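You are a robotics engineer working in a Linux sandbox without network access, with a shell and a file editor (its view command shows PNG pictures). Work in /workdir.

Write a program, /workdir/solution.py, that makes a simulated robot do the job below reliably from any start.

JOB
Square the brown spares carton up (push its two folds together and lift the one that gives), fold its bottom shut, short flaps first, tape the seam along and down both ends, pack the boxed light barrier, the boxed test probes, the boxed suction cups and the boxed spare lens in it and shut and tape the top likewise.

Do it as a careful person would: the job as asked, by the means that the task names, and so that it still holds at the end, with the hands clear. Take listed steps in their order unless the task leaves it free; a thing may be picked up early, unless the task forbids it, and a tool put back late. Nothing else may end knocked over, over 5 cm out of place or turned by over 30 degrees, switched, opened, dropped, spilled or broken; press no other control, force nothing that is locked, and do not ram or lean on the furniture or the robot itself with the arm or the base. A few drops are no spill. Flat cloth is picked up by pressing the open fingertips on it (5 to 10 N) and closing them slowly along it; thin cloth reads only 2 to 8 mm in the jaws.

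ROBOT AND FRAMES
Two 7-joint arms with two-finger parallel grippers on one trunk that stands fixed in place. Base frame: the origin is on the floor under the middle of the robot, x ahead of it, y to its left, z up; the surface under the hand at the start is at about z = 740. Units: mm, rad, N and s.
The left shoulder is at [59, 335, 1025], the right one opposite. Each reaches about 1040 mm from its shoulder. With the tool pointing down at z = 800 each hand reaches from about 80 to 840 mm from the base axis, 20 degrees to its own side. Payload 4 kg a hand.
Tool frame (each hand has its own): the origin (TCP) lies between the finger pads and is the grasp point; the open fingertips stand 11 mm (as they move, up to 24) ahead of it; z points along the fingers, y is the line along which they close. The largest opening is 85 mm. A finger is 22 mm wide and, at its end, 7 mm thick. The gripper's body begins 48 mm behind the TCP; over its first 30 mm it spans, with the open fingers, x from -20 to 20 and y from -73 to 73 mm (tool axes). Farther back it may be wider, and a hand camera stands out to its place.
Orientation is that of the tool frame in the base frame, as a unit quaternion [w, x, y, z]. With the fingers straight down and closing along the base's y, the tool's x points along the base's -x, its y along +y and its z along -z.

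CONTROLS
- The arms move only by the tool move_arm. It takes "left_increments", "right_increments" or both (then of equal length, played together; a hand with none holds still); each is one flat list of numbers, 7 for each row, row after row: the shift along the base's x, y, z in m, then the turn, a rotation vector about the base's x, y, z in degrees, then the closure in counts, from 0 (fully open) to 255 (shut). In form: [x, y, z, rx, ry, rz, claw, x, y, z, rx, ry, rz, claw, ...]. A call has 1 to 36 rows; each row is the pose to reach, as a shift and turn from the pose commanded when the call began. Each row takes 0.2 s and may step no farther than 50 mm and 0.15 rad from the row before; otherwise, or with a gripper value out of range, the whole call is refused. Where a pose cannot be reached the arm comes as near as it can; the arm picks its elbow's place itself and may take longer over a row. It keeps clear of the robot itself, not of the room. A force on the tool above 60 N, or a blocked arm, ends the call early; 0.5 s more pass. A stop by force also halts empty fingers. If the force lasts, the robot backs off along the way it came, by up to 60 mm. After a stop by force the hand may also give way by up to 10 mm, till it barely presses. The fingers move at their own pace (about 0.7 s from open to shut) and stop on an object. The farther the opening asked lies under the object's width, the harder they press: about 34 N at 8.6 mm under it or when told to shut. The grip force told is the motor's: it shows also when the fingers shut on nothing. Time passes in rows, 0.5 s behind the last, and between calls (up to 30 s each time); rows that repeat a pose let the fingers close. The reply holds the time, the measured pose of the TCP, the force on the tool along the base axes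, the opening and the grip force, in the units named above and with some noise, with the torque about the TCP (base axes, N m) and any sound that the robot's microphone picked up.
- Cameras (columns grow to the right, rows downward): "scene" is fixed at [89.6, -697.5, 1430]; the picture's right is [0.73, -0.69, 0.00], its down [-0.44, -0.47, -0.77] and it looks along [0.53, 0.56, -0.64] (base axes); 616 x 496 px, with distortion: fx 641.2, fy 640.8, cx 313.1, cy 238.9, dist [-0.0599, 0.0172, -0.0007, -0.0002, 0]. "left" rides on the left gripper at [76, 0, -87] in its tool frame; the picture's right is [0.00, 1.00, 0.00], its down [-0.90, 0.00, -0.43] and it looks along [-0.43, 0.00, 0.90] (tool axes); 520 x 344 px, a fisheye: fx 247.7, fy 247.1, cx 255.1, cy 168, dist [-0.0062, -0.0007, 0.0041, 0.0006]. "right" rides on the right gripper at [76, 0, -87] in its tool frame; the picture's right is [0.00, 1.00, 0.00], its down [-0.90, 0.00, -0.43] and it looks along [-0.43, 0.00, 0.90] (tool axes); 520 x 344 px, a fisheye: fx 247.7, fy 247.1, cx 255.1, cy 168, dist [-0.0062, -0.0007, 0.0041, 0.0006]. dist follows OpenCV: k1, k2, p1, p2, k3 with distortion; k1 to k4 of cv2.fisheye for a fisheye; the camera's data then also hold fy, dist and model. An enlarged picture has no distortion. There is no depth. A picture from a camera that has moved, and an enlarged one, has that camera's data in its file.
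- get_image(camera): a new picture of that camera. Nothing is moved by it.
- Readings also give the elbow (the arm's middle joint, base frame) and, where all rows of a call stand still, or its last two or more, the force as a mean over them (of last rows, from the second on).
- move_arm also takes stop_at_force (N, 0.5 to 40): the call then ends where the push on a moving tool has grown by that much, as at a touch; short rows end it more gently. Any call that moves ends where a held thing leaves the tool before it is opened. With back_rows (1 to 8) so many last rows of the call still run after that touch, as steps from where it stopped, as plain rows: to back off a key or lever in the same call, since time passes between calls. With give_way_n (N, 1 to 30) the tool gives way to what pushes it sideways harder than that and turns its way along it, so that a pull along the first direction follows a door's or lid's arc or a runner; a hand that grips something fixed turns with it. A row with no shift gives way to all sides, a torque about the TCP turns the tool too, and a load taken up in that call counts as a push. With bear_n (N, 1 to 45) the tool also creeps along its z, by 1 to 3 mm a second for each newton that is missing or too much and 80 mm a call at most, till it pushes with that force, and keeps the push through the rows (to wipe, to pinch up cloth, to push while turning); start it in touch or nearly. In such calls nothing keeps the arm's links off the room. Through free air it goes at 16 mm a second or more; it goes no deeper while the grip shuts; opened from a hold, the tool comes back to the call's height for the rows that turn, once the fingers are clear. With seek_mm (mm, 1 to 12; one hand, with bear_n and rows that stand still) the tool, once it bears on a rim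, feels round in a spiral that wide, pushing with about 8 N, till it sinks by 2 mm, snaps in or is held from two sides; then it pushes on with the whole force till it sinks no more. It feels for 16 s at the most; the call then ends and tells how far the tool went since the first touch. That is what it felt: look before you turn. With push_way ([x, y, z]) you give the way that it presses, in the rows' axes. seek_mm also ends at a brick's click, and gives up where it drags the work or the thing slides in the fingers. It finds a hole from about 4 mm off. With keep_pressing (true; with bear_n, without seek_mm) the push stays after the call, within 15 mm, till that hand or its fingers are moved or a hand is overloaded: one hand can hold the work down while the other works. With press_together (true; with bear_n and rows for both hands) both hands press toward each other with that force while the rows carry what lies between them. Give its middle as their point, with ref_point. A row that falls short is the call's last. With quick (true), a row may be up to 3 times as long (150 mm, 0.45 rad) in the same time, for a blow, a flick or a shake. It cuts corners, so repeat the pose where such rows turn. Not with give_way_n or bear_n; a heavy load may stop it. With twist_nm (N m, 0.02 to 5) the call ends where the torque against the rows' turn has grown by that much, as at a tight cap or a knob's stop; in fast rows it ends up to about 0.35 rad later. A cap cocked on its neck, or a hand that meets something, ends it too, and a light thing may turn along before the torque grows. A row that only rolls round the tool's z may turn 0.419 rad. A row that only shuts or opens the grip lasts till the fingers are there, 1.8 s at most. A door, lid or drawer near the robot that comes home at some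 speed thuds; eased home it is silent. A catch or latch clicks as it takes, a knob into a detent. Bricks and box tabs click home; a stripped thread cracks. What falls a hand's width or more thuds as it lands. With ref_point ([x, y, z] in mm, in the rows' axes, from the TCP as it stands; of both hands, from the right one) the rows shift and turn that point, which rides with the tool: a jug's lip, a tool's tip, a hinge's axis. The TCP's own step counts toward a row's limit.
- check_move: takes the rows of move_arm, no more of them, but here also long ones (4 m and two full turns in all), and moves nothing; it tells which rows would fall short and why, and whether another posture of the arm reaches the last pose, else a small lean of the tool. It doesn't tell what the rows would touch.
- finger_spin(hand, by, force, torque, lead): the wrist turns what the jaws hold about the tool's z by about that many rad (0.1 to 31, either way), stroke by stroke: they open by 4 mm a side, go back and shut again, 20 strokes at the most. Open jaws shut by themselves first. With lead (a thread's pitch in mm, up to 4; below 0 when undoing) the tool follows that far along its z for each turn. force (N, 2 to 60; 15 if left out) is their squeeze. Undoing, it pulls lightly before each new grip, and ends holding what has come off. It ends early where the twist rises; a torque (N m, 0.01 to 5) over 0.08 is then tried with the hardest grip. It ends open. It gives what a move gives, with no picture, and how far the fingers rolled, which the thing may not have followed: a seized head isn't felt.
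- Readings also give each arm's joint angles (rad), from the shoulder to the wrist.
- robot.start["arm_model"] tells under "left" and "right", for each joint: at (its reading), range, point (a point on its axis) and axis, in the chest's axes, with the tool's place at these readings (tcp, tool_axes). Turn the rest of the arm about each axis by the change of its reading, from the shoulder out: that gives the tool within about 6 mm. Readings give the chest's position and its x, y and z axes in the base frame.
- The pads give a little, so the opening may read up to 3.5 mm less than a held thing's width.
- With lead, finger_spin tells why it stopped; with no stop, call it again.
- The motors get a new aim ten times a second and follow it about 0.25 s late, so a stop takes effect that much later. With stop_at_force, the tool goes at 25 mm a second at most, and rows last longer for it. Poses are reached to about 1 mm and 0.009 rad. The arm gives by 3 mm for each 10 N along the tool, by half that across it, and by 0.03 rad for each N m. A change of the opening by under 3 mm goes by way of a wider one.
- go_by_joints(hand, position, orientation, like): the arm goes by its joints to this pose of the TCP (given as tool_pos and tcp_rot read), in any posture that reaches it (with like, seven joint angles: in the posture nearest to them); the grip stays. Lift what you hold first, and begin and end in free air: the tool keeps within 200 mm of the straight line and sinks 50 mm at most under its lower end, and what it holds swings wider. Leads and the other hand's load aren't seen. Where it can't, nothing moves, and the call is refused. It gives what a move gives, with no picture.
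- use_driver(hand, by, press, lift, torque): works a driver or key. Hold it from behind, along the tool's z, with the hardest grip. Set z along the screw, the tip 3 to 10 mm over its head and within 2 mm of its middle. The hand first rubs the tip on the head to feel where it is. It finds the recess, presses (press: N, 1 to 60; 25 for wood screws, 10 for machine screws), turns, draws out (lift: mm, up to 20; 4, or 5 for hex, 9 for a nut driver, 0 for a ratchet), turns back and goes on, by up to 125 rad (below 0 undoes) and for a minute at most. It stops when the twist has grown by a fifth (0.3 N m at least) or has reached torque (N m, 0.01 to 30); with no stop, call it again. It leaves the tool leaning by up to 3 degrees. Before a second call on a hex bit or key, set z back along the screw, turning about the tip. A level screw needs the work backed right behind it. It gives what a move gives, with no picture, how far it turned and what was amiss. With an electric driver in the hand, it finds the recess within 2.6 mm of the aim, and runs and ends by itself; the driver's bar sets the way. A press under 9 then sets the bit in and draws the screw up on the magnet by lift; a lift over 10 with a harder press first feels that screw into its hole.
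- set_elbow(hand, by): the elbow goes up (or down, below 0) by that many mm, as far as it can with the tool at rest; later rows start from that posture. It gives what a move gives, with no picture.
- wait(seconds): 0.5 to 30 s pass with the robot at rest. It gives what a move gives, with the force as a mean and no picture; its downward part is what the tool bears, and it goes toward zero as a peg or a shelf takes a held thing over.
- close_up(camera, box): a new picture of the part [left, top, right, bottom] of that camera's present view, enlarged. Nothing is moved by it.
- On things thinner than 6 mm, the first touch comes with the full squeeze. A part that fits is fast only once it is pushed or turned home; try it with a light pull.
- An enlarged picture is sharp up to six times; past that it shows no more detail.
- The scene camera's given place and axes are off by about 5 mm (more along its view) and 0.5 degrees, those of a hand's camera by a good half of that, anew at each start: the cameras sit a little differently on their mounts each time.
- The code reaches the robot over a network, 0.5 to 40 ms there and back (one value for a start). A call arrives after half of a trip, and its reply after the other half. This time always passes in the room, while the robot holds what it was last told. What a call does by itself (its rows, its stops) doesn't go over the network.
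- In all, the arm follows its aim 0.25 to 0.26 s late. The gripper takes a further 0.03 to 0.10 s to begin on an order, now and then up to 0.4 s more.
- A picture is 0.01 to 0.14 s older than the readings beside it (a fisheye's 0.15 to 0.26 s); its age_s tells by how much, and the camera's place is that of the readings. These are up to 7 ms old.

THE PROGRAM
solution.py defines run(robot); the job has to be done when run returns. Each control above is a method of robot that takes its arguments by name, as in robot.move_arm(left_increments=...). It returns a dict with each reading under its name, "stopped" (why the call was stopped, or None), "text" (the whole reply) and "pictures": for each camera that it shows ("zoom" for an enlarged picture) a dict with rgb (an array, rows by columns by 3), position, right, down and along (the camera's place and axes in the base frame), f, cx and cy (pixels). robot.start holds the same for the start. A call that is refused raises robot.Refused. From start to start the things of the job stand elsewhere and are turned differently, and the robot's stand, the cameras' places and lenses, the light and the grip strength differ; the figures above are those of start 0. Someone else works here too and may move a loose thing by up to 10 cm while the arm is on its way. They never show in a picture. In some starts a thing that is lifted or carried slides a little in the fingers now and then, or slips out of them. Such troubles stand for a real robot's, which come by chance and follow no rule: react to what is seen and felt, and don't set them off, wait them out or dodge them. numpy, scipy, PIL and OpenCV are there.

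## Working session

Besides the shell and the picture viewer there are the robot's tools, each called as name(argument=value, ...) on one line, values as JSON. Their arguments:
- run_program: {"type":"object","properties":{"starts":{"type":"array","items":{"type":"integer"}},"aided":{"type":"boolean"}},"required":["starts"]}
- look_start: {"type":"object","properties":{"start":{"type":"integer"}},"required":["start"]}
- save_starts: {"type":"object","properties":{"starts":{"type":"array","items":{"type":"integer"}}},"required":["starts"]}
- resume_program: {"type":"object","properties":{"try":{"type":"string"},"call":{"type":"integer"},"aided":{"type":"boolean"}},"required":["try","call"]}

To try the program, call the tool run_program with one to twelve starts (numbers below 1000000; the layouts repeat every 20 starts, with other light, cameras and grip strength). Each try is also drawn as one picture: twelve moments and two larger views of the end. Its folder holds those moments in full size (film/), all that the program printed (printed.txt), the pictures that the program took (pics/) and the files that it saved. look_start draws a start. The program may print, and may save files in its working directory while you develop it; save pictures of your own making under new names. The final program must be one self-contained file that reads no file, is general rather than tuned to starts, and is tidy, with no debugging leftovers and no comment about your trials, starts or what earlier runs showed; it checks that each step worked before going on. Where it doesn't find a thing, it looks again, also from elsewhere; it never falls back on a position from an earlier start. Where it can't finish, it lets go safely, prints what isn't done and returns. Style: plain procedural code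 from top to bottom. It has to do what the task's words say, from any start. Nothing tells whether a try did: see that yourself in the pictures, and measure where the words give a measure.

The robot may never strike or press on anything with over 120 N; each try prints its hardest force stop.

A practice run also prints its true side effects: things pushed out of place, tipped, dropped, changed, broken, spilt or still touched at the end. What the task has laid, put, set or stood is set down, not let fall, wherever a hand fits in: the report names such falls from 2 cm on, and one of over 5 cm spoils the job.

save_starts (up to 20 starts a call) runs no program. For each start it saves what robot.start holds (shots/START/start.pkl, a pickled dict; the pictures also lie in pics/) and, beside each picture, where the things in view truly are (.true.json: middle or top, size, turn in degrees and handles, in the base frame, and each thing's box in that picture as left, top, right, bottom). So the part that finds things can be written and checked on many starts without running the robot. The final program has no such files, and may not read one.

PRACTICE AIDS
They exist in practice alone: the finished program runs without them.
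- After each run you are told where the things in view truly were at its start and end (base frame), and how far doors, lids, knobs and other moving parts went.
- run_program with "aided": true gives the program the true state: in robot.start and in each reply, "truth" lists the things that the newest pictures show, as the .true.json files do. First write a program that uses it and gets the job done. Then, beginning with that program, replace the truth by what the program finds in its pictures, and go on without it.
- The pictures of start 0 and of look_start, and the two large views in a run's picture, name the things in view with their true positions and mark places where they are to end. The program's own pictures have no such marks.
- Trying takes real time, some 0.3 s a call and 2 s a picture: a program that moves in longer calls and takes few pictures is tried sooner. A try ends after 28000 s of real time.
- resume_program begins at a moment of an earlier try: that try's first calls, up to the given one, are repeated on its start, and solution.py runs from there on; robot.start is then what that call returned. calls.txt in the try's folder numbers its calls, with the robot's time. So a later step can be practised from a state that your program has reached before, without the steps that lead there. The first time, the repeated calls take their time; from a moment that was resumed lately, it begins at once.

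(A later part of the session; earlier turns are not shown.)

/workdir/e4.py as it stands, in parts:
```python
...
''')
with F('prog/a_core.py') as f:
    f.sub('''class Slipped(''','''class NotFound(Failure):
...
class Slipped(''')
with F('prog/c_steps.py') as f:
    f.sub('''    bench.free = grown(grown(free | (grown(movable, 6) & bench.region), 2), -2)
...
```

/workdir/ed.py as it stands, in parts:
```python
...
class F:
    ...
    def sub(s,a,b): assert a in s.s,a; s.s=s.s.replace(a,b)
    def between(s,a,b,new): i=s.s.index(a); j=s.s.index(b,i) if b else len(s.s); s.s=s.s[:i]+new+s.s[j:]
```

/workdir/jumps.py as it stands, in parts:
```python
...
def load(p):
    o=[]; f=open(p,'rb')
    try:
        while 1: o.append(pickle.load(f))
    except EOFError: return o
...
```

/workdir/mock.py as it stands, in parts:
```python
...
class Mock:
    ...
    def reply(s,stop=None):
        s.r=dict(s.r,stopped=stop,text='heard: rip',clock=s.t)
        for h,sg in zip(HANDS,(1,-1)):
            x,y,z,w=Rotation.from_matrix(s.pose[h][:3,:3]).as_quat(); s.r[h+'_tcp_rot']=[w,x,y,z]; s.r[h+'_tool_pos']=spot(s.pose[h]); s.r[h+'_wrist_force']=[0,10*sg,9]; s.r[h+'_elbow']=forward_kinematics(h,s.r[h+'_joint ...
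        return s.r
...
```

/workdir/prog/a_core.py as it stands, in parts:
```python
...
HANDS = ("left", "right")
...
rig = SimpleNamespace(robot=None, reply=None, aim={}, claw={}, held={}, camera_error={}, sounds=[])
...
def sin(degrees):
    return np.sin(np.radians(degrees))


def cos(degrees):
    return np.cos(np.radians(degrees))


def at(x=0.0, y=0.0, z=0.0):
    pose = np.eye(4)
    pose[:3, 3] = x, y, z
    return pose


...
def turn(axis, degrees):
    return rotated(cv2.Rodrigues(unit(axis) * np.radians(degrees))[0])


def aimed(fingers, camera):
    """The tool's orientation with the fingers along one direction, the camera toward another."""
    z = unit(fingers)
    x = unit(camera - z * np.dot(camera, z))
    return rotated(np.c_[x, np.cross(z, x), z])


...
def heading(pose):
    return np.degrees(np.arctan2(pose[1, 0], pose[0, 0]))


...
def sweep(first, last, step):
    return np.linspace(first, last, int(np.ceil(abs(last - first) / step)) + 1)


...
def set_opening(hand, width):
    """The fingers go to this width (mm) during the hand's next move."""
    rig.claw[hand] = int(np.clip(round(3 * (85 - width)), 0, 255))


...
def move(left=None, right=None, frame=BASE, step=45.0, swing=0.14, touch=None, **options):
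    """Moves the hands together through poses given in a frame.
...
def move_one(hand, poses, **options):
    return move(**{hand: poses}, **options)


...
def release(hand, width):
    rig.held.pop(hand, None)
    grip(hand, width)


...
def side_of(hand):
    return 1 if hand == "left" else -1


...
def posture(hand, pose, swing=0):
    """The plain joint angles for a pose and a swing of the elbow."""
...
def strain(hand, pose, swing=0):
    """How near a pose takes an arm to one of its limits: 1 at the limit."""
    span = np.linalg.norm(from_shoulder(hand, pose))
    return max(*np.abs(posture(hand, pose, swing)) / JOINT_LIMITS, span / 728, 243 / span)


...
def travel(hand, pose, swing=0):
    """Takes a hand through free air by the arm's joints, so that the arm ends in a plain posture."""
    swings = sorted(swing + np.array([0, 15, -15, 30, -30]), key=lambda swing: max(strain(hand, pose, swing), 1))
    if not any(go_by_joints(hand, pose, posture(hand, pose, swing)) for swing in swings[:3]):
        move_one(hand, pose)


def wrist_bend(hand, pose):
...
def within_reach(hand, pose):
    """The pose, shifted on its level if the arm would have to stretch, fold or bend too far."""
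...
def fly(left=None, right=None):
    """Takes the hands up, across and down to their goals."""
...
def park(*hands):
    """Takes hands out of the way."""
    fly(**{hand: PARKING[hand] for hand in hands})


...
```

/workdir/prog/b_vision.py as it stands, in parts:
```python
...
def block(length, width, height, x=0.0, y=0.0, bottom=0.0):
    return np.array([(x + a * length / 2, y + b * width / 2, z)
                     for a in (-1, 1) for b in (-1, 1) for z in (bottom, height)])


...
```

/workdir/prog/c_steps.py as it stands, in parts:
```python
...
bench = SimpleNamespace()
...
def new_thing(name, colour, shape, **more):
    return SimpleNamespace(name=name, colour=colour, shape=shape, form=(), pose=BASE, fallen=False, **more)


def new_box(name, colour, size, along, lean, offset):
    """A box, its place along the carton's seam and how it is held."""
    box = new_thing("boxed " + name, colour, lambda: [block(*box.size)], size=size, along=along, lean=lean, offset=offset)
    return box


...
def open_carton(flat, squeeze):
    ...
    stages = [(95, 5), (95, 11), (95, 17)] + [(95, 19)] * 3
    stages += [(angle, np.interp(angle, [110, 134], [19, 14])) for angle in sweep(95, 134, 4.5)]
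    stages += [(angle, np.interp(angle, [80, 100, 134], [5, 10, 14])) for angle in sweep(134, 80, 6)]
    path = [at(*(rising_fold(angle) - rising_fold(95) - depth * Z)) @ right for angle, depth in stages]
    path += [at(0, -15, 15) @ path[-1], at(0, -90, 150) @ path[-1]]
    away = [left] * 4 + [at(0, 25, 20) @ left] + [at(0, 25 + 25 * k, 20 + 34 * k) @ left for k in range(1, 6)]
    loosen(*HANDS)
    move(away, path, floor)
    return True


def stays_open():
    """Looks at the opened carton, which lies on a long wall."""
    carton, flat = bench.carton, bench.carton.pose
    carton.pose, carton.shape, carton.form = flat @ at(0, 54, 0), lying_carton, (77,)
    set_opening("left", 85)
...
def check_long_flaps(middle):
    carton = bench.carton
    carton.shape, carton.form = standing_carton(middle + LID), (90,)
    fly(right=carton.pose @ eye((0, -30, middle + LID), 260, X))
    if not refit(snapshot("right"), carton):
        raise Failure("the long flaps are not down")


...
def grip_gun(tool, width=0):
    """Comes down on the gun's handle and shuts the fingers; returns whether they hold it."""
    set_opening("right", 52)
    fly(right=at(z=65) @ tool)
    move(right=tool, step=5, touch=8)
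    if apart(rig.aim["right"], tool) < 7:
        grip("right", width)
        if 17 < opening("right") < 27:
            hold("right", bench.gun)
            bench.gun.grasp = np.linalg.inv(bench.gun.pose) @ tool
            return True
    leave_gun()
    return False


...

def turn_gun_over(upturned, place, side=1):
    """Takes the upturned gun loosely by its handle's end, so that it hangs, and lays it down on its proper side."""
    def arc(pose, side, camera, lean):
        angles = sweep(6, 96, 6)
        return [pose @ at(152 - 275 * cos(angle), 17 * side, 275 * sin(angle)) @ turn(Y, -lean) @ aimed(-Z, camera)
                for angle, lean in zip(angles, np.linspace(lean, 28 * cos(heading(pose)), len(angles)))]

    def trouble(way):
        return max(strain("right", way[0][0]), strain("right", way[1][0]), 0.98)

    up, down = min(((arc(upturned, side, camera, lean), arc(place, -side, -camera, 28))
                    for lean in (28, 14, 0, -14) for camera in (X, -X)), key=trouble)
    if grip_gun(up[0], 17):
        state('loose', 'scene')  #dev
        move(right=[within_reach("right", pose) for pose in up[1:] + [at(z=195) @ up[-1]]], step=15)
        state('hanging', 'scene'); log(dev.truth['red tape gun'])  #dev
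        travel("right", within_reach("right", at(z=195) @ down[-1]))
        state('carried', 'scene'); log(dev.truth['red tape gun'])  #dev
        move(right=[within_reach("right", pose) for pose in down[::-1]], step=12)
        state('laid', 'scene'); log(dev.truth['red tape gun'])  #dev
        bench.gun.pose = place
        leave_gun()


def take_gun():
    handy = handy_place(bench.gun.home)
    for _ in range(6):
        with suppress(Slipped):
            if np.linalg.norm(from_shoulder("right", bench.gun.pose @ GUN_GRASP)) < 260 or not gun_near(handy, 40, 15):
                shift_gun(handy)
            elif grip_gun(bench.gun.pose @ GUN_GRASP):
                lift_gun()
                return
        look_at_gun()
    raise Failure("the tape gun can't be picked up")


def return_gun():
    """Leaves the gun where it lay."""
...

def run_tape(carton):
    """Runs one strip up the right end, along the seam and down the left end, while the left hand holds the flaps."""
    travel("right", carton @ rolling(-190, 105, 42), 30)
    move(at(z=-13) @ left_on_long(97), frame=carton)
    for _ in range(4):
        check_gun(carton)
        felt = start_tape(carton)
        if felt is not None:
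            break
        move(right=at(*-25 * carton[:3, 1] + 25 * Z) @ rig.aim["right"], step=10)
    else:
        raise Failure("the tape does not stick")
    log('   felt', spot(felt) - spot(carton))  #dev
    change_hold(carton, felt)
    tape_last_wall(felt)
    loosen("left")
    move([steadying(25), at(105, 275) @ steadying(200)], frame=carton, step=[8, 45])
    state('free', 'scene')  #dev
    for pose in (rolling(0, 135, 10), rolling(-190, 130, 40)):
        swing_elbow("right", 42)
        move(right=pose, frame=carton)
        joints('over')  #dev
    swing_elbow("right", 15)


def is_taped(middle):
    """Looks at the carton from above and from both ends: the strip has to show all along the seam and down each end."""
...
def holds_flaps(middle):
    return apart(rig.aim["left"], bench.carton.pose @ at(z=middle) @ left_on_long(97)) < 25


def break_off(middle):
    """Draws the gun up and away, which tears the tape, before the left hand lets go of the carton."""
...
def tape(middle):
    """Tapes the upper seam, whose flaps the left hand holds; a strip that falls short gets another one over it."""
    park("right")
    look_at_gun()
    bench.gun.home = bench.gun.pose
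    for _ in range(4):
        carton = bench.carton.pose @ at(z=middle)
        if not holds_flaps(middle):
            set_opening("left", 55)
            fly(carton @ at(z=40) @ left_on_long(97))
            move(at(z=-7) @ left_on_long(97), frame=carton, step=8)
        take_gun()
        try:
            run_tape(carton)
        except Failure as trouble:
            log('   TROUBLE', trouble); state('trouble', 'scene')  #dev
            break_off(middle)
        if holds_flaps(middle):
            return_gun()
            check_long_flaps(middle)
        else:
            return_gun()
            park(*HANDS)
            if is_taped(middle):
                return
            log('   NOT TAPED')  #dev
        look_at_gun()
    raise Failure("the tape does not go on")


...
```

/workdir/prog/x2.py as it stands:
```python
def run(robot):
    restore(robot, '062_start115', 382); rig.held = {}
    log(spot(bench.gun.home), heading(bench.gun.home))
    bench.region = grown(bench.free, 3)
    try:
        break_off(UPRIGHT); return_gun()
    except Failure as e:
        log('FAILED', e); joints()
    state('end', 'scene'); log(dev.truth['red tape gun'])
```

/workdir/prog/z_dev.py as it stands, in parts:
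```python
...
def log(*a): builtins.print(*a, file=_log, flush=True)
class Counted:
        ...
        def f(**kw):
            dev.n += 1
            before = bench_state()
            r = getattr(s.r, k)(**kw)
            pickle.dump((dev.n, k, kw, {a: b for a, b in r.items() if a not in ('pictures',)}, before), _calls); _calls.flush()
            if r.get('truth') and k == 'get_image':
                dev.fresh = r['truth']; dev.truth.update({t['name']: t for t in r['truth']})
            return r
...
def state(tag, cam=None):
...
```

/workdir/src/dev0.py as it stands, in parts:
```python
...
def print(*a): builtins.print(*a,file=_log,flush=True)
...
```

View /workdir/runs/078_start115/film.png

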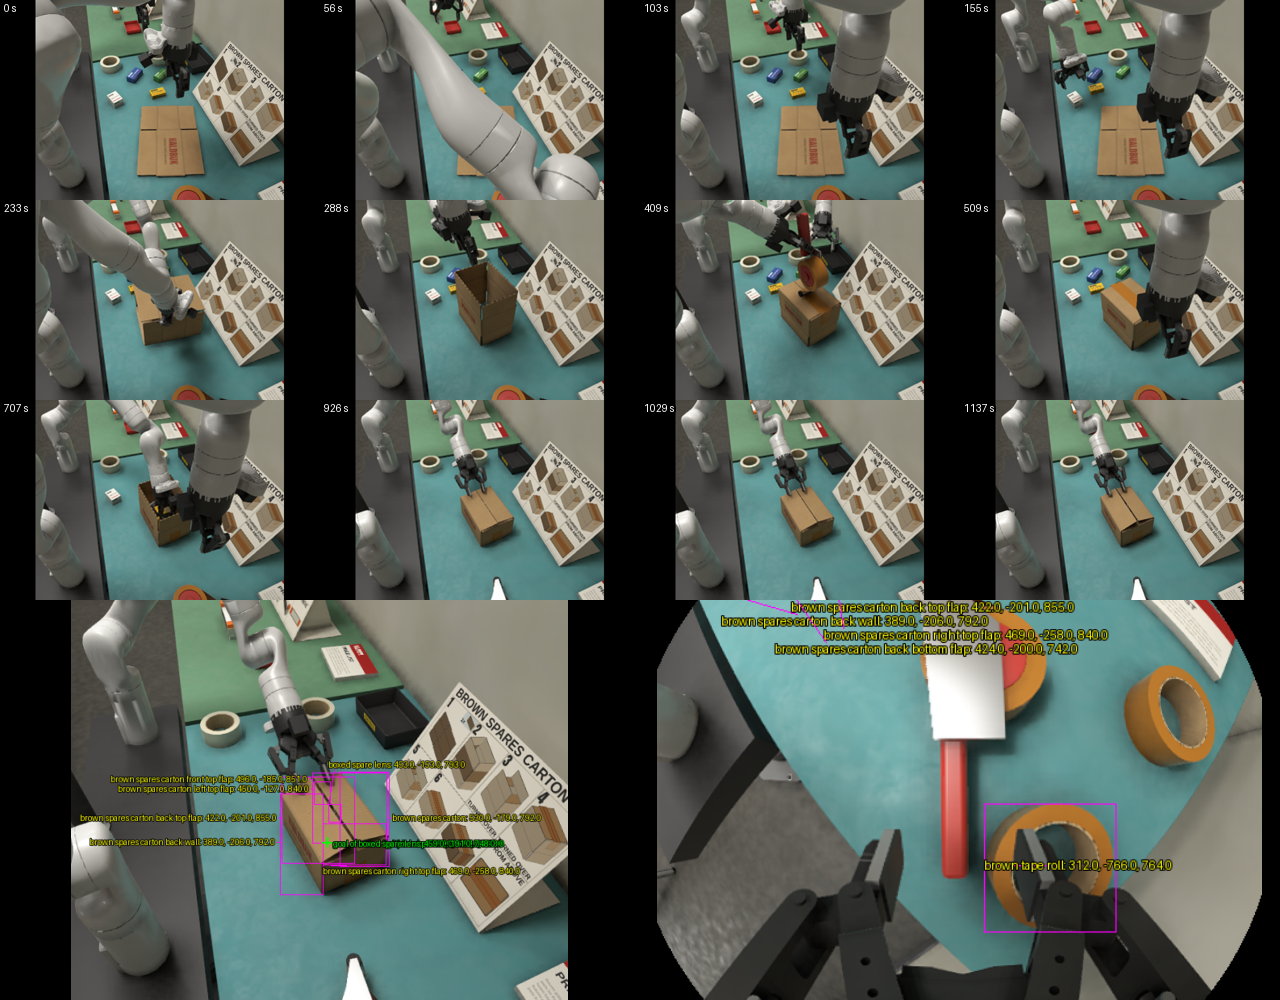

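```bash
cd /workdir; cat > e5.py <<'EOF'
from ed import F
with F('prog/c_steps.py') as f:
    f.sub('''    set_opening("right", 52)
    fly(right=at(z=65) @ tool)''', '''    set_opening("right", 34)
    fly(right=at(z=65) @ tool)''')
    f.sub('''            return True
    leave_gun()
    return False


def leave_gun():
    release("right", 52)''', '''            return True
    leave_gun(34)
    return False


def leave_gun(width=52):
    release("right", width)''')
EOF
python3 e5.py; ./mk.sh a_core.py b_vision.py c_steps.py z_dev.py x2.py
```

```text
(no output)
```

resume_program(try="062_start115", call=382, aided=true)

```text
start 115: the program ran to its end; ended at 1137 s after 168 calls; force stops 0; side effects: sp carton back top is still touched; sp carton front top is still touched; picture: runs/079_start115/film.png
truly, at the start (base frame, mm): brown spares carton middle [468.0, -203.0, 742.0], turned -106.0 degrees; boxed light barrier middle [392.0, 140.0, 756.0], turned 48.0 degrees; brown spares carton inside top [425.0, -191.0, 813.0], turned -106.0 degrees; boxed test probes middle [472.0, -21.0, 753.0], turned 5.0 degrees; boxed suction cups middle [523.0, 98.0, 757.0], turned 38.0 degrees; boxed spare lens middle [267.0, -12.0, 760.0], turned 22.0 degrees; brown spares carton back wall middle [431.0, -337.0, 751.0], turned to 178.0 degrees (shut 90.0, open 0.0); cream tape roll middle [550.0, 250.0, 764.0], turned -90.0 degrees; brown spares carton back top flap middle [514.0, -361.0, 751.0], turned to 0.0 degrees (shut 90.0, open 0.0); brown spares carton right wall middle [422.0, -367.0, 744.0], turned to 2.0 degrees (shut 90.0, open 0.0); brown spares carton back bottom flap middle [348.0, -314.0, 751.0], turned to 0.0 degrees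 (shut 90.0, open 0.0); brown spares carton right top flap middle [502.0, -389.0, 744.0], turned to -0.0 degrees (shut 90.0, open 0.0); brown spares carton right bottom flap middle [343.0, -344.0, 744.0], turned to -0.0 degrees (shut 90.0, open 0.0); brown spares carton left wall middle [476.0, -174.0, 748.0], turned to 2.0 degrees (shut 90.0, open 0.0); cream tape roll middle [280.0, 260.0, 764.0], turned -90.0 degrees; brown spares carton front top flap middle [552.0, -226.0, 742.0], turned to 0.0 degrees (shut 90.0, open 0.0)
truly, at the end (base frame, mm): brown spares carton middle [530.0, -179.0, 792.0], turned -81.0 degrees; boxed spare lens middle [453.0, -153.0, 793.0], turned 9.0 degrees; brown spares carton left top flap middle [450.0, -127.0, 840.0], turned to 89.1 degrees (shut 90.0, open 0.0); brown spares carton left wall middle [443.0, -92.0, 792.0], turned to 88.5 degrees (shut 90.0, open 0.0); brown spares carton back top flap middle [422.0, -201.0, 855.0], turned to 70.8 degrees (shut 90.0, open 0.0); brown spares carton front top flap middle [496.0, -185.0, 851.0], turned to 76.5 degrees (shut 90.0, open 0.0); brown spares carton back wall middle [389.0, -206.0, 792.0], turned to 91.5 degrees (shut 90.0, open 0.0); brown tape roll middle [313.0, -766.0, 764.0], turned -90.0 degrees; brown spares carton right top flap middle [469.0, -258.0, 840.0], turned to 88.8 degrees (shut 90.0, open 0.0); brown spares carton back bottom flap middle [424.0, -200.0, 742.0], turned to 90.0 degrees (shut 90.0, open 0.0); red tape gun middle [357.0, -614.0, 767.0], turned 49.0 degrees; brown spares carton right wall middle [476.0, -293.0, 792.0], turned to 88.5 degrees (shut 90.0, open 0.0); brown tape roll middle [530.0, -760.0, 764.0], turned -90.0 degrees; leaflet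 middle [746.0, -259.0, 873.0], turned -87.0 degrees; cream tape roll middle [550.0, 250.0, 764.0], turned -90.0 degrees; cream tape roll middle [280.0, 260.0, 764.0], turned -90.0 degrees
truly, parts that move: brown spares carton back wall turns from 90 (shut) to 0 (open) degrees: 178 at the start, 91.5 to 178 on the way, 91.5 at the end; brown spares carton back top flap turns from 90 (shut) to 0 (open) degrees: 0 at the start, 0 to 84.8 on the way, 70.8 at the end; brown spares carton right wall turns from 90 (shut) to 0 (open) degrees: 2 at the start, 2 to 88.5 on the way, 88.5 at the end; brown spares carton back bottom flap turns from 90 (shut) to 0 (open) degrees: 0 at the start, 0 to 90 on the way, 90 at the end; brown spares carton right top flap turns from 90 (shut) to 0 (open) degrees: -0 at the start, -0 to 89.4 on the way, 88.8 at the end; brown spares carton right bottom flap turns from 90 (shut) to 0 (open) degrees: -0 at the start, -0 to -0 on the way, -0 at the end; brown spares carton left wall turns from 90 (shut) to 0 (open) degrees: 2 at the start, 2 to 88.5 on the way, 88.5 at the end; brown spares carton front top flap turns from 90 (shut) to 0 (open) degrees: 0 at the start, 0 to 85.6 on the way, 76.5 at the end
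```

```bash
cd /workdir; grep -v "q0.[0-4]" runs/079_start115/log.txt | cut -c1-220; python3 - <<'EOF'
import pickle
f=open('/workdir/runs/079_start115/calls.pkl','rb'); C=[]
try:
    while 1: C.append(pickle.load(f))
except EOFError: pass
for i,c in enumerate(C):
    if c[3].get('stopped'):
        for d in C[i-2:i+2]: print(d[0],d[1],d[3]['right_tool_pos'],d[3]['right_tcp_rot'],d[3]['right_grip_width'],d[3]['right_wrist_force'],d[3]['right_moment'])
        break
EOF
ls runs/079_start115/pics | grep right.png | tr '\n' ' '
```

```text
[ 394.  -566.1  740. ] 9.350024729476049
   fit t914 tape gun [ 358. -613.] 48.8  q0.95 err [0.6 0.5] -0.2
   handy 0 -10 0
   stop: stopped in row 13 (right hand): the force on the tool changed by as much as was asked; the commanded pose now lies on the row's line, as far along as the tool got F [0.8 1.7 5.9] [-0.9 -0.2  0.9]
   fit t1016 tape gun [ 358. -613.] 48.9  q0.95 err [0.5 0.5] -0.1
   handy 0 -10 0
   stop: stopped in row 13 (right hand): the force on the tool changed by as much as was asked; the commanded pose now lies on the row's line, as far along as the tool got F [0.3 0.7 4.7] [-0.5  0.   1.3]
   fit t1119 tape gun [ 357. -613.] 49.0  q0.94 err [0.1 0.5] 0.0
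   handy 0 -10 0
   stop: stopped in row 13 (right hand): the force on the tool changed by as much as was asked; the commanded pose now lies on the row's line, as far along as the tool got F [-0.6  0.3  3.7] [ 0.2 -0.6  0.8]
FAILED the tape gun can't be turned over
   q  [  27   42   -2  118 -112   46  -22] [-78  37  -1  96 -24  65 139]
end       t1137 #550  F [-0.2  1.1  4. ] [ 0.5  0.3 -0.8] w 55 34 
{'name': 'red tape gun', 'centre': [357.0, -614.0, 767.0], 'size': [307.0, 125.0, 58.0], 'yaw': 49.0, 'tilt': 176, 'foot_top_z': [727.0, 808.0], 'handles': [[283.0, -673.0, 761.0]]}
435 go_by_joints [265.3, -693.3, 1039.8] [-0.099, 0.885, 0.399, 0.22] 33.9 [0.3, 0.0, 0.2] [-0.01, -0.01, 0.0]
436 move_arm [265.8, -692.1, 834.6] [-0.099, 0.885, 0.398, 0.221] 33.9 [0.0, 0.6, 0.6] [0.0, 0.0, 0.03]
437 move_arm [264.0, -693.1, 777.7] [-0.098, 0.885, 0.398, 0.219] 33.9 [-0.9, -0.2, 0.9] [-0.04, -0.01, -0.03]
438 move_arm [264.0, -693.0, 777.7] [-0.099, 0.885, 0.398, 0.22] 33.9 [-0.6, -0.5, 0.6] [-0.04, -0.03, -0.03]
436_right.png 440_right.png 443_right.png 447_right.png 451_right.png 454_right.png 458_right.png 463_right.png 466_right.png 470_right.png 474_right.png 477_right.png 481_right.png 493_right.png 497_right.png 500_right.png 504_right.png 508_right.png 511_right.png 516_right.png 520_right.png 523_right.png 527_right.png 531_right.png 534_right.png 538_right.png 550_right.png 554_right.png 557_right.png 561_right.png 565_right.png 568_right.png 572_right.png 577_right.png 580_right.png 584_right.png 588_right.png 591_right.png 595_right.png 
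```

```bash
cd /workdir; cat > e5.py <<'EOF'
from ed import F
with F('prog/c_steps.py') as f:
    f.sub('''    if grip_gun(up[0], 17):''', '''    if grip_gun(at(z=8) @ up[0], 17):''')
EOF
python3 e5.py; ./mk.sh a_core.py b_vision.py c_steps.py z_dev.py x2.py
```

```text
(no output)
```

resume_program(try="062_start115", call=382, aided=true)

```text
start 115: the program ran to its end; ended at 963 s after 70 calls; force stops 0; side effects: sp carton back top is still touched; sp carton front top is still touched; sp gun is still touched; picture: runs/080_start115/film.png
truly, at the start (base frame, mm): brown spares carton middle [468.0, -203.0, 742.0], turned -106.0 degrees; boxed light barrier middle [392.0, 140.0, 756.0], turned 48.0 degrees; brown spares carton inside top [425.0, -191.0, 813.0], turned -106.0 degrees; boxed test probes middle [472.0, -21.0, 753.0], turned 5.0 degrees; boxed suction cups middle [523.0, 98.0, 757.0], turned 38.0 degrees; boxed spare lens middle [267.0, -12.0, 760.0], turned 22.0 degrees; brown spares carton back wall middle [431.0, -337.0, 751.0], turned to 178.0 degrees (shut 90.0, open 0.0); cream tape roll middle [550.0, 250.0, 764.0], turned -90.0 degrees; brown spares carton back top flap middle [514.0, -361.0, 751.0], turned to 0.0 degrees (shut 90.0, open 0.0); brown spares carton right wall middle [422.0, -367.0, 744.0], turned to 2.0 degrees (shut 90.0, open 0.0); brown spares carton back bottom flap middle [348.0, -314.0, 751.0], turned to 0.0 degrees (shut 90.0, open 0.0); brown spares carton right top flap middle [502.0, -389.0, 744.0], turned to -0.0 degrees (shut 90.0, open 0.0); brown spares carton right bottom flap middle [343.0, -344.0, 744.0], turned to -0.0 degrees (shut 90.0, open 0.0); brown spares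 carton left wall middle [476.0, -174.0, 748.0], turned to 2.0 degrees (shut 90.0, open 0.0); cream tape roll middle [280.0, 260.0, 764.0], turned -90.0 degrees; brown spares carton front top flap middle [552.0, -226.0, 742.0], turned to 0.0 degrees (shut 90.0, open 0.0)
truly, at the end (base frame, mm): brown spares carton middle [530.0, -179.0, 792.0], turned -81.0 degrees; brown spares carton left top flap middle [449.0, -127.0, 839.0], turned to 89.4 degrees (shut 90.0, open 0.0); brown spares carton left wall middle [443.0, -92.0, 792.0], turned to 88.5 degrees (shut 90.0, open 0.0); brown spares carton back top flap middle [424.0, -200.0, 847.0], turned to 83.6 degrees (shut 90.0, open 0.0); brown spares carton front top flap middle [495.0, -185.0, 846.0], turned to 85.1 degrees (shut 90.0, open 0.0); brown spares carton back wall middle [389.0, -206.0, 792.0], turned to 91.5 degrees (shut 90.0, open 0.0); red tape gun middle [401.0, -575.0, 778.0], turned 9.0 degrees; brown spares carton right top flap middle [469.0, -258.0, 840.0], turned to 89.4 degrees (shut 90.0, open 0.0); brown spares carton back bottom flap middle [424.0, -200.0, 742.0], turned to 90.0 degrees (shut 90.0, open 0.0); brown tape roll middle [312.0, -766.0, 764.0], turned -89.0 degrees; brown spares carton right wall middle [476.0, -293.0, 792.0], turned to 88.5 degrees (shut 90.0, open 0.0); brown tape roll middle [530.0, -760.0, 764.0], turned -90.0 degrees; leaflet middle [746.0, -259.0, 873.0], turned -87.0 degrees; cream tape roll middle [550.0, 250.0, 764.0], turned -90.0 degrees; cream tape roll middle [280.0, 260.0, 764.0], turned -90.0 degrees; black antistatic tote middle [750.0, 170.0, 767.0], turned -85.0 degrees
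truly, parts that move: brown spares carton back wall turns from 90 (shut) to 0 (open) degrees: 178 at the start, 91.5 to 178 on the way, 91.5 at the end; brown spares carton back top flap turns from 90 (shut) to 0 (open) degrees: 0 at the start, 0 to 84.8 on the way, 83.6 at the end; brown spares carton right wall turns from 90 (shut) to 0 (open) degrees: 2 at the start, 2 to 88.5 on the way, 88.5 at the end; brown spares carton back bottom flap turns from 90 (shut) to 0 (open) degrees: 0 at the start, 0 to 90 on the way, 90 at the end; brown spares carton right top flap turns from 90 (shut) to 0 (open) degrees: -0 at the start, -0 to 89.4 on the way, 89.4 at the end; brown spares carton right bottom flap turns from 90 (shut) to 0 (open) degrees: -0 at the start, -0 to -0 on the way, -0 at the end; brown spares carton left wall turns from 90 (shut) to 0 (open) degrees: 2 at the start, 2 to 88.5 on the way, 88.5 at the end; brown spares carton front top flap turns from 90 (shut) to 0 (open) degrees: 0 at the start, 0 to 85.6 on the way, 85.1 at the end
```

```bash
cd /workdir; grep -v "q0.[0-4]" runs/080_start115/log.txt | cut -c1-220
```

```text
[ 394.  -566.1  740. ] 9.350024729476049
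   fit t914 tape gun [ 358. -613.] 48.7  q0.95 err [0.8 0.5] -0.3
   handy 0 -10 0
loose     t933 #439  F [0.4 0.  7.4] [0.4 0.  3.4] w 56 22 
hanging   t943 #442  F [-0.7  1.4  6.7] [-1.4 -0.9 -3.7] w 56 22 
{'name': 'red tape gun', 'centre': [520.0, -425.0, 1094.0], 'size': [307.0, 125.0, 58.0], 'yaw': 50.0, 'tilt': 123, 'foot_top_z': [948.0, 1239.0], 'handles': [[474.0, -452.0, 1173.0]]}
   REFUSED right [ -34.   20.   -0.   59.  -19.   81. -137.] it found no way there; nothing moved
   q  [  27   42   -2  118 -112   45  -22] [-38  13  -8  66 -16  98  76]
   REFUSED right [ -51.   21.  -30.   59.   -5.   79. -145.] it found no way there; nothing moved
   q  [  27   42   -2  118 -112   45  -22] [-38  13  -8  66 -16  98  76]
   REFUSED right [ -17.   21.   30.   59.  -32.   85. -129.] it found no way there; nothing moved
   q  [  27   42   -2  118 -112   45  -22] [-38  13  -8  66 -16  98  76]
carried   t948 #447  F [-0.4  0.4  8.3] [-0.8  0.8 -4.3] w 55 22 
{'name': 'red tape gun', 'centre': [608.0, -540.0, 1081.0], 'size': [307.0, 125.0, 58.0], 'yaw': 9.0, 'tilt': 76, 'foot_top_z': [925.0, 1237.0], 'handles': [[589.0, -560.0, 1172.0]]}
   stop: right hand out of reach, approached as far as the arm can: row 23 (row 23: joint 6, 7 at its end (1 is at the shoulder); short by 5.0 mm and 0.0 rad) F [0.3 0.2 7.8] [-1.3  0.5  0.1]
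   stop: right hand out of reach, approached as far as the arm can: row 1 (row 1: joint 6, 7 at its end (1 is at the shoulder); short by 7.0 mm and 0.017 rad) F [-0.4  0.5  7.7] [ 0.3 -0.1 -0.5]
   stop: right hand out of reach, approached as far as the arm can: row 1 (row 1: joint 6, 7 at its end (1 is at the shoulder); short by 5.0 mm and 0.017 rad) F [-0.1  0.7  7.5] [ 1.9 -0.4 -1.9]
FAILED right hand out of reach, approached as far as the arm can: row 1 (row 1: joint 6, 7 at its end (1 is at the shoulder); short by 5.0 mm and 0.017 rad)
   q  [  27   42   -2  118 -112   45  -22] [-102  121 -139  131   91  117  176]
end       t963 #452  F [-0.1  0.7  7.5] [ 1.9 -0.4 -1.9] w 55 22 
{'name': 'red tape gun', 'centre': [401.0, -575.0, 778.0], 'size': [307.0, 125.0, 58.0], 'yaw': 9.0, 'tilt': 4, 'foot_top_z': [738.0, 818.0], 'handles': [[312.0, -606.0, 784.0]]}
```

```bash
cd /workdir; grep -h -A1 REFUSED runs/074_*/log.txt | grep -v '^--' | cut -c1-110 | head -24; cat > e5.py <<'EOF'
from ed import F
with F('prog/a_core.py') as f:
    f.sub('''for swing in swings[:3]):
        move_one(hand, pose)
''', '''for swing in swings[:3]):
        roll = side_of(hand) * np.degrees(posture(hand, pose)[6] - rig.reply[hand + "_joint angles"][6])
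        move_one(hand, [rig.aim[hand] @ turn(Z, roll - np.clip(roll, -130, 130)), pose])
''')
EOF
python3 e5.py; ./mk.sh a_core.py b_vision.py c_steps.py z_dev.py x2.py
```

```text
   REFUSED right [-47.   4.   0. 126. -61.  47. -71.] it found no way there; nothing moved
   q  [-15  66 -70  38   4 103 -89] [ 93 -26 138 108 -48  60  67]
   REFUSED right [-72.   4.   0. 124. -50.  60. -64.] it found no way there; nothing moved
   q  [-13  61 -57  43  -8  97 -87] [101 -31 149  99 -49  66  69]
   REFUSED right [-139.   12.  -77.  124.  -40.   50.  -77.] it found no way there; nothing moved
   q  [-13  61 -57  43  -8  97 -87] [101 -31 149  99 -49  66  69]
   REFUSED right [ -6.  12.  77. 124. -57.  72. -55.] it found no way there; nothing moved
   q  [-13  61 -57  43  -8  97 -87] [101 -31 149  99 -49  66  69]
   REFUSED right [-67.   9.   0. 124. -50.  70. -49.] it found no way there; nothing moved
   q  [  7   8  -1  84   0  88 -97] [ 72  48 -21  53  73 114 -50]
   REFUSED right [-114.   15.  -57.  124.  -42.   60.  -60.] it found no way there; nothing moved
   q  [  7   8  -1  84   0  88 -97] [ 72  48 -21  53  73 114 -50]
   REFUSED right [-73.   5.   0. 123. -50.  61. -64.] it found no way there; nothing moved
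   q  [ -9  63 -57  36  -6 102 -87] [ 97 -29 146 103 -49  64  69]
   REFUSED right [-135.   12.  -72.  123.  -39.   51.  -76.] it found no way there; nothing moved
   q  [ -9  63 -57  36  -6 102 -87] [ 97 -29 146 103 -49  64  69]
   REFUSED right [-12.  12.  72. 123. -57.  73. -54.] it found no way there; nothing moved
   q  [ -9  63 -57  36  -6 102 -87] [ 97 -29 146 103 -49  64  69]
```

resume_program(try="062_start115", call=382, aided=true)

```text
start 115: the program ran to its end; ended at 972 s after 76 calls; force stops 0; side effects: sp carton back top is still touched; sp carton front top is still touched; picture: runs/081_start115/film.png
truly, at the start (base frame, mm): brown spares carton middle [468.0, -203.0, 742.0], turned -106.0 degrees; boxed light barrier middle [392.0, 140.0, 756.0], turned 48.0 degrees; brown spares carton inside top [425.0, -191.0, 813.0], turned -106.0 degrees; boxed test probes middle [472.0, -21.0, 753.0], turned 5.0 degrees; boxed suction cups middle [523.0, 98.0, 757.0], turned 38.0 degrees; boxed spare lens middle [267.0, -12.0, 760.0], turned 22.0 degrees; brown spares carton back wall middle [431.0, -337.0, 751.0], turned to 178.0 degrees (shut 90.0, open 0.0); cream tape roll middle [550.0, 250.0, 764.0], turned -90.0 degrees; brown spares carton back top flap middle [514.0, -361.0, 751.0], turned to 0.0 degrees (shut 90.0, open 0.0); brown spares carton right wall middle [422.0, -367.0, 744.0], turned to 2.0 degrees (shut 90.0, open 0.0); brown spares carton back bottom flap middle [348.0, -314.0, 751.0], turned to 0.0 degrees (shut 90.0, open 0.0); brown spares carton right top flap middle [502.0, -389.0, 744.0], turned to -0.0 degrees (shut 90.0, open 0.0); brown spares carton right bottom flap middle [343.0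, -344.0, 744.0], turned to -0.0 degrees (shut 90.0, open 0.0); brown spares carton left wall middle [476.0, -174.0, 748.0], turned to 2.0 degrees (shut 90.0, open 0.0); cream tape roll middle [280.0, 260.0, 764.0], turned -90.0 degrees; brown spares carton front top flap middle [552.0, -226.0, 742.0], turned to 0.0 degrees (shut 90.0, open 0.0)
truly, at the end (base frame, mm): brown spares carton middle [530.0, -179.0, 792.0], turned -81.0 degrees; brown spares carton left top flap middle [449.0, -127.0, 839.0], turned to 89.4 degrees (shut 90.0, open 0.0); brown spares carton left wall middle [443.0, -92.0, 792.0], turned to 88.5 degrees (shut 90.0, open 0.0); brown spares carton back top flap middle [424.0, -200.0, 847.0], turned to 83.4 degrees (shut 90.0, open 0.0); brown spares carton front top flap middle [495.0, -185.0, 846.0], turned to 85.1 degrees (shut 90.0, open 0.0); brown spares carton back wall middle [389.0, -206.0, 792.0], turned to 91.5 degrees (shut 90.0, open 0.0); brown spares carton right top flap middle [469.0, -258.0, 840.0], turned to 89.4 degrees (shut 90.0, open 0.0); red tape gun middle [393.0, -576.0, 769.0], turned 9.0 degrees; brown spares carton right wall middle [476.0, -293.0, 792.0], turned to 88.5 degrees (shut 90.0, open 0.0); brown tape roll middle [313.0, -767.0, 764.0], turned -89.0 degrees; leaflet middle [746.0, -259.0, 873.0], turned -87.0 degrees; brown tape roll middle [530.0, -760.0, 764.0], turned -90.0 degrees; cream tape roll middle [550.0, 250.0, 764.0], turned -90.0 degrees; black antistatic tote middle [750.0, 170.0, 767.0], turned -85.0 degrees
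truly, parts that move: brown spares carton back wall turns from 90 (shut) to 0 (open) degrees: 178 at the start, 91.5 to 178 on the way, 91.5 at the end; brown spares carton back top flap turns from 90 (shut) to 0 (open) degrees: 0 at the start, 0 to 84.8 on the way, 83.4 at the end; brown spares carton right wall turns from 90 (shut) to 0 (open) degrees: 2 at the start, 2 to 88.5 on the way, 88.5 at the end; brown spares carton back bottom flap turns from 90 (shut) to 0 (open) degrees: 0 at the start, 0 to 0 on the way, 0 at the end; brown spares carton right top flap turns from 90 (shut) to 0 (open) degrees: -0 at the start, -0 to 89.4 on the way, 89.4 at the end; brown spares carton right bottom flap turns from 90 (shut) to 0 (open) degrees: -0 at the start, -0 to -0 on the way, -0 at the end; brown spares carton left wall turns from 90 (shut) to 0 (open) degrees: 2 at the start, 2 to 88.5 on the way, 88.5 at the end; brown spares carton front top flap turns from 90 (shut) to 0 (open) degrees: 0 at the start, 0 to 85.6 on the way, 85.1 at the end
```

```bash
cd /workdir; grep -v "q0.[0-4]" runs/081_start115/log.txt | cut -c1-220
```

```text
[ 394.  -566.1  740. ] 9.350024729476049
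   fit t915 tape gun [ 357. -614.] 49.0  q0.94 err [0.4 0.2] -0.0
   handy 0 -10 0
loose     t932 #439  F [-0.4  1.   7.6] [0.7 0.4 2.6] w 56 22 
hanging   t941 #442  F [-1.6  0.6  7.2] [-0.3  0.  -3.8] w 56 22 
{'name': 'red tape gun', 'centre': [518.0, -424.0, 1093.0], 'size': [307.0, 125.0, 58.0], 'yaw': 50.0, 'tilt': 123, 'foot_top_z': [947.0, 1238.0], 'handles': [[473.0, -452.0, 1171.0]]}
   REFUSED right [ -34.   20.   -0.   59.  -19.   81. -137.] it found no way there; nothing moved
   q  [  27   42   -2  118 -112   45  -22] [-38  13  -8  66 -17  98  76]
   REFUSED right [ -51.   21.  -30.   59.   -5.   79. -145.] it found no way there; nothing moved
   q  [  27   42   -2  118 -112   45  -22] [-38  13  -8  66 -17  98  76]
   REFUSED right [ -17.   21.   30.   59.  -32.   85. -129.] it found no way there; nothing moved
   q  [  27   42   -2  118 -112   45  -22] [-38  13  -8  66 -17  98  76]
carried   t948 #447  F [-1.4  1.4  7.1] [ 0.4 -0.1 -4.2] w 55 22 
{'name': 'red tape gun', 'centre': [607.0, -541.0, 1079.0], 'size': [307.0, 125.0, 58.0], 'yaw': 8.0, 'tilt': 76, 'foot_top_z': [923.0, 1236.0], 'handles': [[587.0, -562.0, 1170.0]]}
laid      t961 #450  F [-0.4  0.1  7.3] [ 0.   0.5 21.7] w 55 22 
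{'name': 'red tape gun', 'centre': [395.0, -576.0, 773.0], 'size': [307.0, 125.0, 58.0], 'yaw': 9.0, 'tilt': 6, 'foot_top_z': [728.0, 818.0], 'handles': [[306.0, -608.0, 763.0]]}
   fit t972 tape gun [ 394. -576.] 9.1  q1.00 err [ 0.9 -0.4] 0.1
end       t972 #458  F [-0.5  1.4  8.8] [ 0.   0.1 -0.1] w 55 85 
{'name': 'red tape gun', 'centre': [393.0, -576.0, 769.0], 'size': [307.0, 125.0, 58.0], 'yaw': 9.0, 'tilt': 0, 'foot_top_z': [740.0, 798.0], 'handles': [[303.0, -608.0, 769.0]]}
```

```bash
cd /workdir; cat > e5.py <<'EOF'
from ed import F
with F('prog/a_core.py') as f:
    f.sub('turn(Z, roll - np.clip(roll, -130, 130))', 'turn(Z, roll / 2 if abs(roll) > 150 else 0)')
with F('prog/c_steps.py') as f:
    f.between('def turn_gun_over(', 'def take_gun():', '''def turn_gun_over(upturned, place):
    """Takes the upturned gun loosely by its handle's end, so that it hangs, and lays it down on its proper side."""
    def arc(pose, side, camera, first_lean):
        angles = sweep(7.5, 96, 6)
        return [pose @ at(152 - 275 * cos(angle), 17 * side, 275 * sin(angle)) @ turn(Y, -lean) @ aimed(-Z, camera)
                for angle, lean in zip(angles, np.linspace(first_lean, 28 * cos(heading(pose)), len(angles)))]

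    up, down = min(((arc(upturned, 1, camera, lean), arc(place, -1, -camera, 28))
                    for lean in (28, 14, 0, -14) for camera in (X, -X)),
                   key=lambda arcs: max(0.98, *[strain("right", poses[0]) for poses in arcs]))
    if grip_gun(up[0], 17):
        move(right=[within_reach("right", pose) for pose in up[1:] + [at(z=195) @ up[-1]]], step=15)
        travel("right", within_reach("right", at(z=195) @ down[-1]))
        move(right=[within_reach("right", pose) for pose in down[::-1]], step=12)
        state('laid', 'scene')  #dev
        bench.gun.pose = place
        leave_gun()


''')
    f.sub('''    bench.gun.home = bench.gun.pose
    for _ in range(4):
        carton = bench.carton.pose @ at(z=middle)
''', '''    bench.gun.home, strips = bench.gun.pose, 0
    for _ in range(4):
        carton = bench.carton.pose @ at(z=middle)
''')
    f.sub('''            run_tape(carton)
        except Failure as trouble:
            log('   TROUBLE', trouble); state('trouble', 'scene')  #dev
            break_off(middle)
        if holds_flaps(middle):
            return_gun()
            check_long_flaps(middle)
        else:
            return_gun()
            park(*HANDS)
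            if is_taped(middle):
                return
''', '''            run_tape(carton)
            strips += 1
        except Failure as trouble:
            print(f"Taping is broken off and begun again: {trouble}.")
            log('   TROUBLE', trouble); state('trouble', 'scene')  #dev
            break_off(middle)
            strips += 0.5
        return_gun()
        if holds_flaps(middle):
            check_long_flaps(middle)
        else:
            park(*HANDS)
            if is_taped(middle) and strips >= 1:
                return
''')
    f.sub('''    box = new_thing("boxed " + name, colour, lambda: [block(*box.size)], size=size, along=along, lean=lean, offset=offset)
''', '''    box = new_thing("boxed " + name, colour, lambda: [block(*box.size)],
                    size=size, along=along, lean=lean, offset=offset)
''')
EOF
python3 e5.py; sed -n '/^def tape(middle)/,/^# ---/p' prog/c_steps.py
```

```text
def tape(middle):
    """Tapes the upper seam, whose flaps the left hand holds; a strip that falls short gets another one over it."""
    park("right")
    look_at_gun()
    bench.gun.home, strips = bench.gun.pose, 0
    for _ in range(4):
        carton = bench.carton.pose @ at(z=middle)
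        if not holds_flaps(middle):
            set_opening("left", 55)
            fly(carton @ at(z=40) @ left_on_long(97))
            move(at(z=-7) @ left_on_long(97), frame=carton, step=8)
        take_gun()
        try:
            run_tape(carton)
            strips += 1
        except Failure as trouble:
            print(f"Taping is broken off and begun again: {trouble}.")
            log('   TROUBLE', trouble); state('trouble', 'scene')  #dev
            break_off(middle)
            strips += 0.5
        return_gun()
        if holds_flaps(middle):
            check_long_flaps(middle)
        else:
            park(*HANDS)
            if is_taped(middle) and strips >= 1:
                return
            log('   NOT TAPED')  #dev
        look_at_gun()
    raise Failure("the tape does not go on")


# ---------------------------------------------------------------- the job
```

```bash
cd /workdir; cat > e5.py <<'EOF'
from ed import F
with F('prog/c_steps.py') as f:
    f.sub('''    bench.gun.home, strips = bench.gun.pose, 0
    for _ in range(4):
        carton = bench.carton.pose @ at(z=middle)
''', '''    bench.gun.home = bench.gun.pose
    for attempt in range(4):
        carton, unbroken = bench.carton.pose @ at(z=middle), True
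''')
    f.sub('''            strips += 1
''', '')
    f.sub('''            strips += 0.5
''', '''            unbroken = False
''')
    f.sub('if is_taped(middle) and strips >= 1:', 'if is_taped(middle) and (unbroken or attempt > 0):')
EOF
python3 e5.py; ./mk.sh a_core.py b_vision.py c_steps.py z_dev.py; timeout 500 python3 mock.py 0 2 2>&1 | tail -5 | cut -c1-200; rm -rf prog_082; cp -r prog prog_082; cat sum.sh
```

```text
The carton is packed, shut and taped.
0 t871 #342 
The carton is packed, shut and taped.
2 t809 #314 
#!/bin/bash
# usage: [R=run] [S=start] [T=tail] [G=grep] sum.sh : logs without the routine lines
cd /workdir; n=${R:+$(printf %03d $R)}; n=${n:-$(ls runs | tail -1 | cut -c1-3)}
for d in $(ls -d runs/${n}_start${S:-*}); do
echo "=== $d $(date +%T) $(tail -1 $d/calls.txt)"
grep -vE "q9.00|as much as was asked|^   (print|room|press|calibrated|touch)|^(pressed|gripped|put down|squeezed|down|pinched|near|shut|alone) |fit .* q(0.[7-9]|1.0)" $d/log.txt | grep -E "${G:-.}" | tail -n ${T:-200} | sed -E 's/ +/ /g; s/\[ /[/g; s/approached as far as the arm can: //; s/\(1 is at the shoulder\)//; s/the commanded pose is now the measured one//; s/([0-9])\.[0-9]([] ])/\1\2/g; s/([0-9])\.([] ])/\1\2/g' | cut -c1-${W:-170}
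grep -v "^The carton" $d/printed.txt | tail -n 1 | cut -c1-150
done
```

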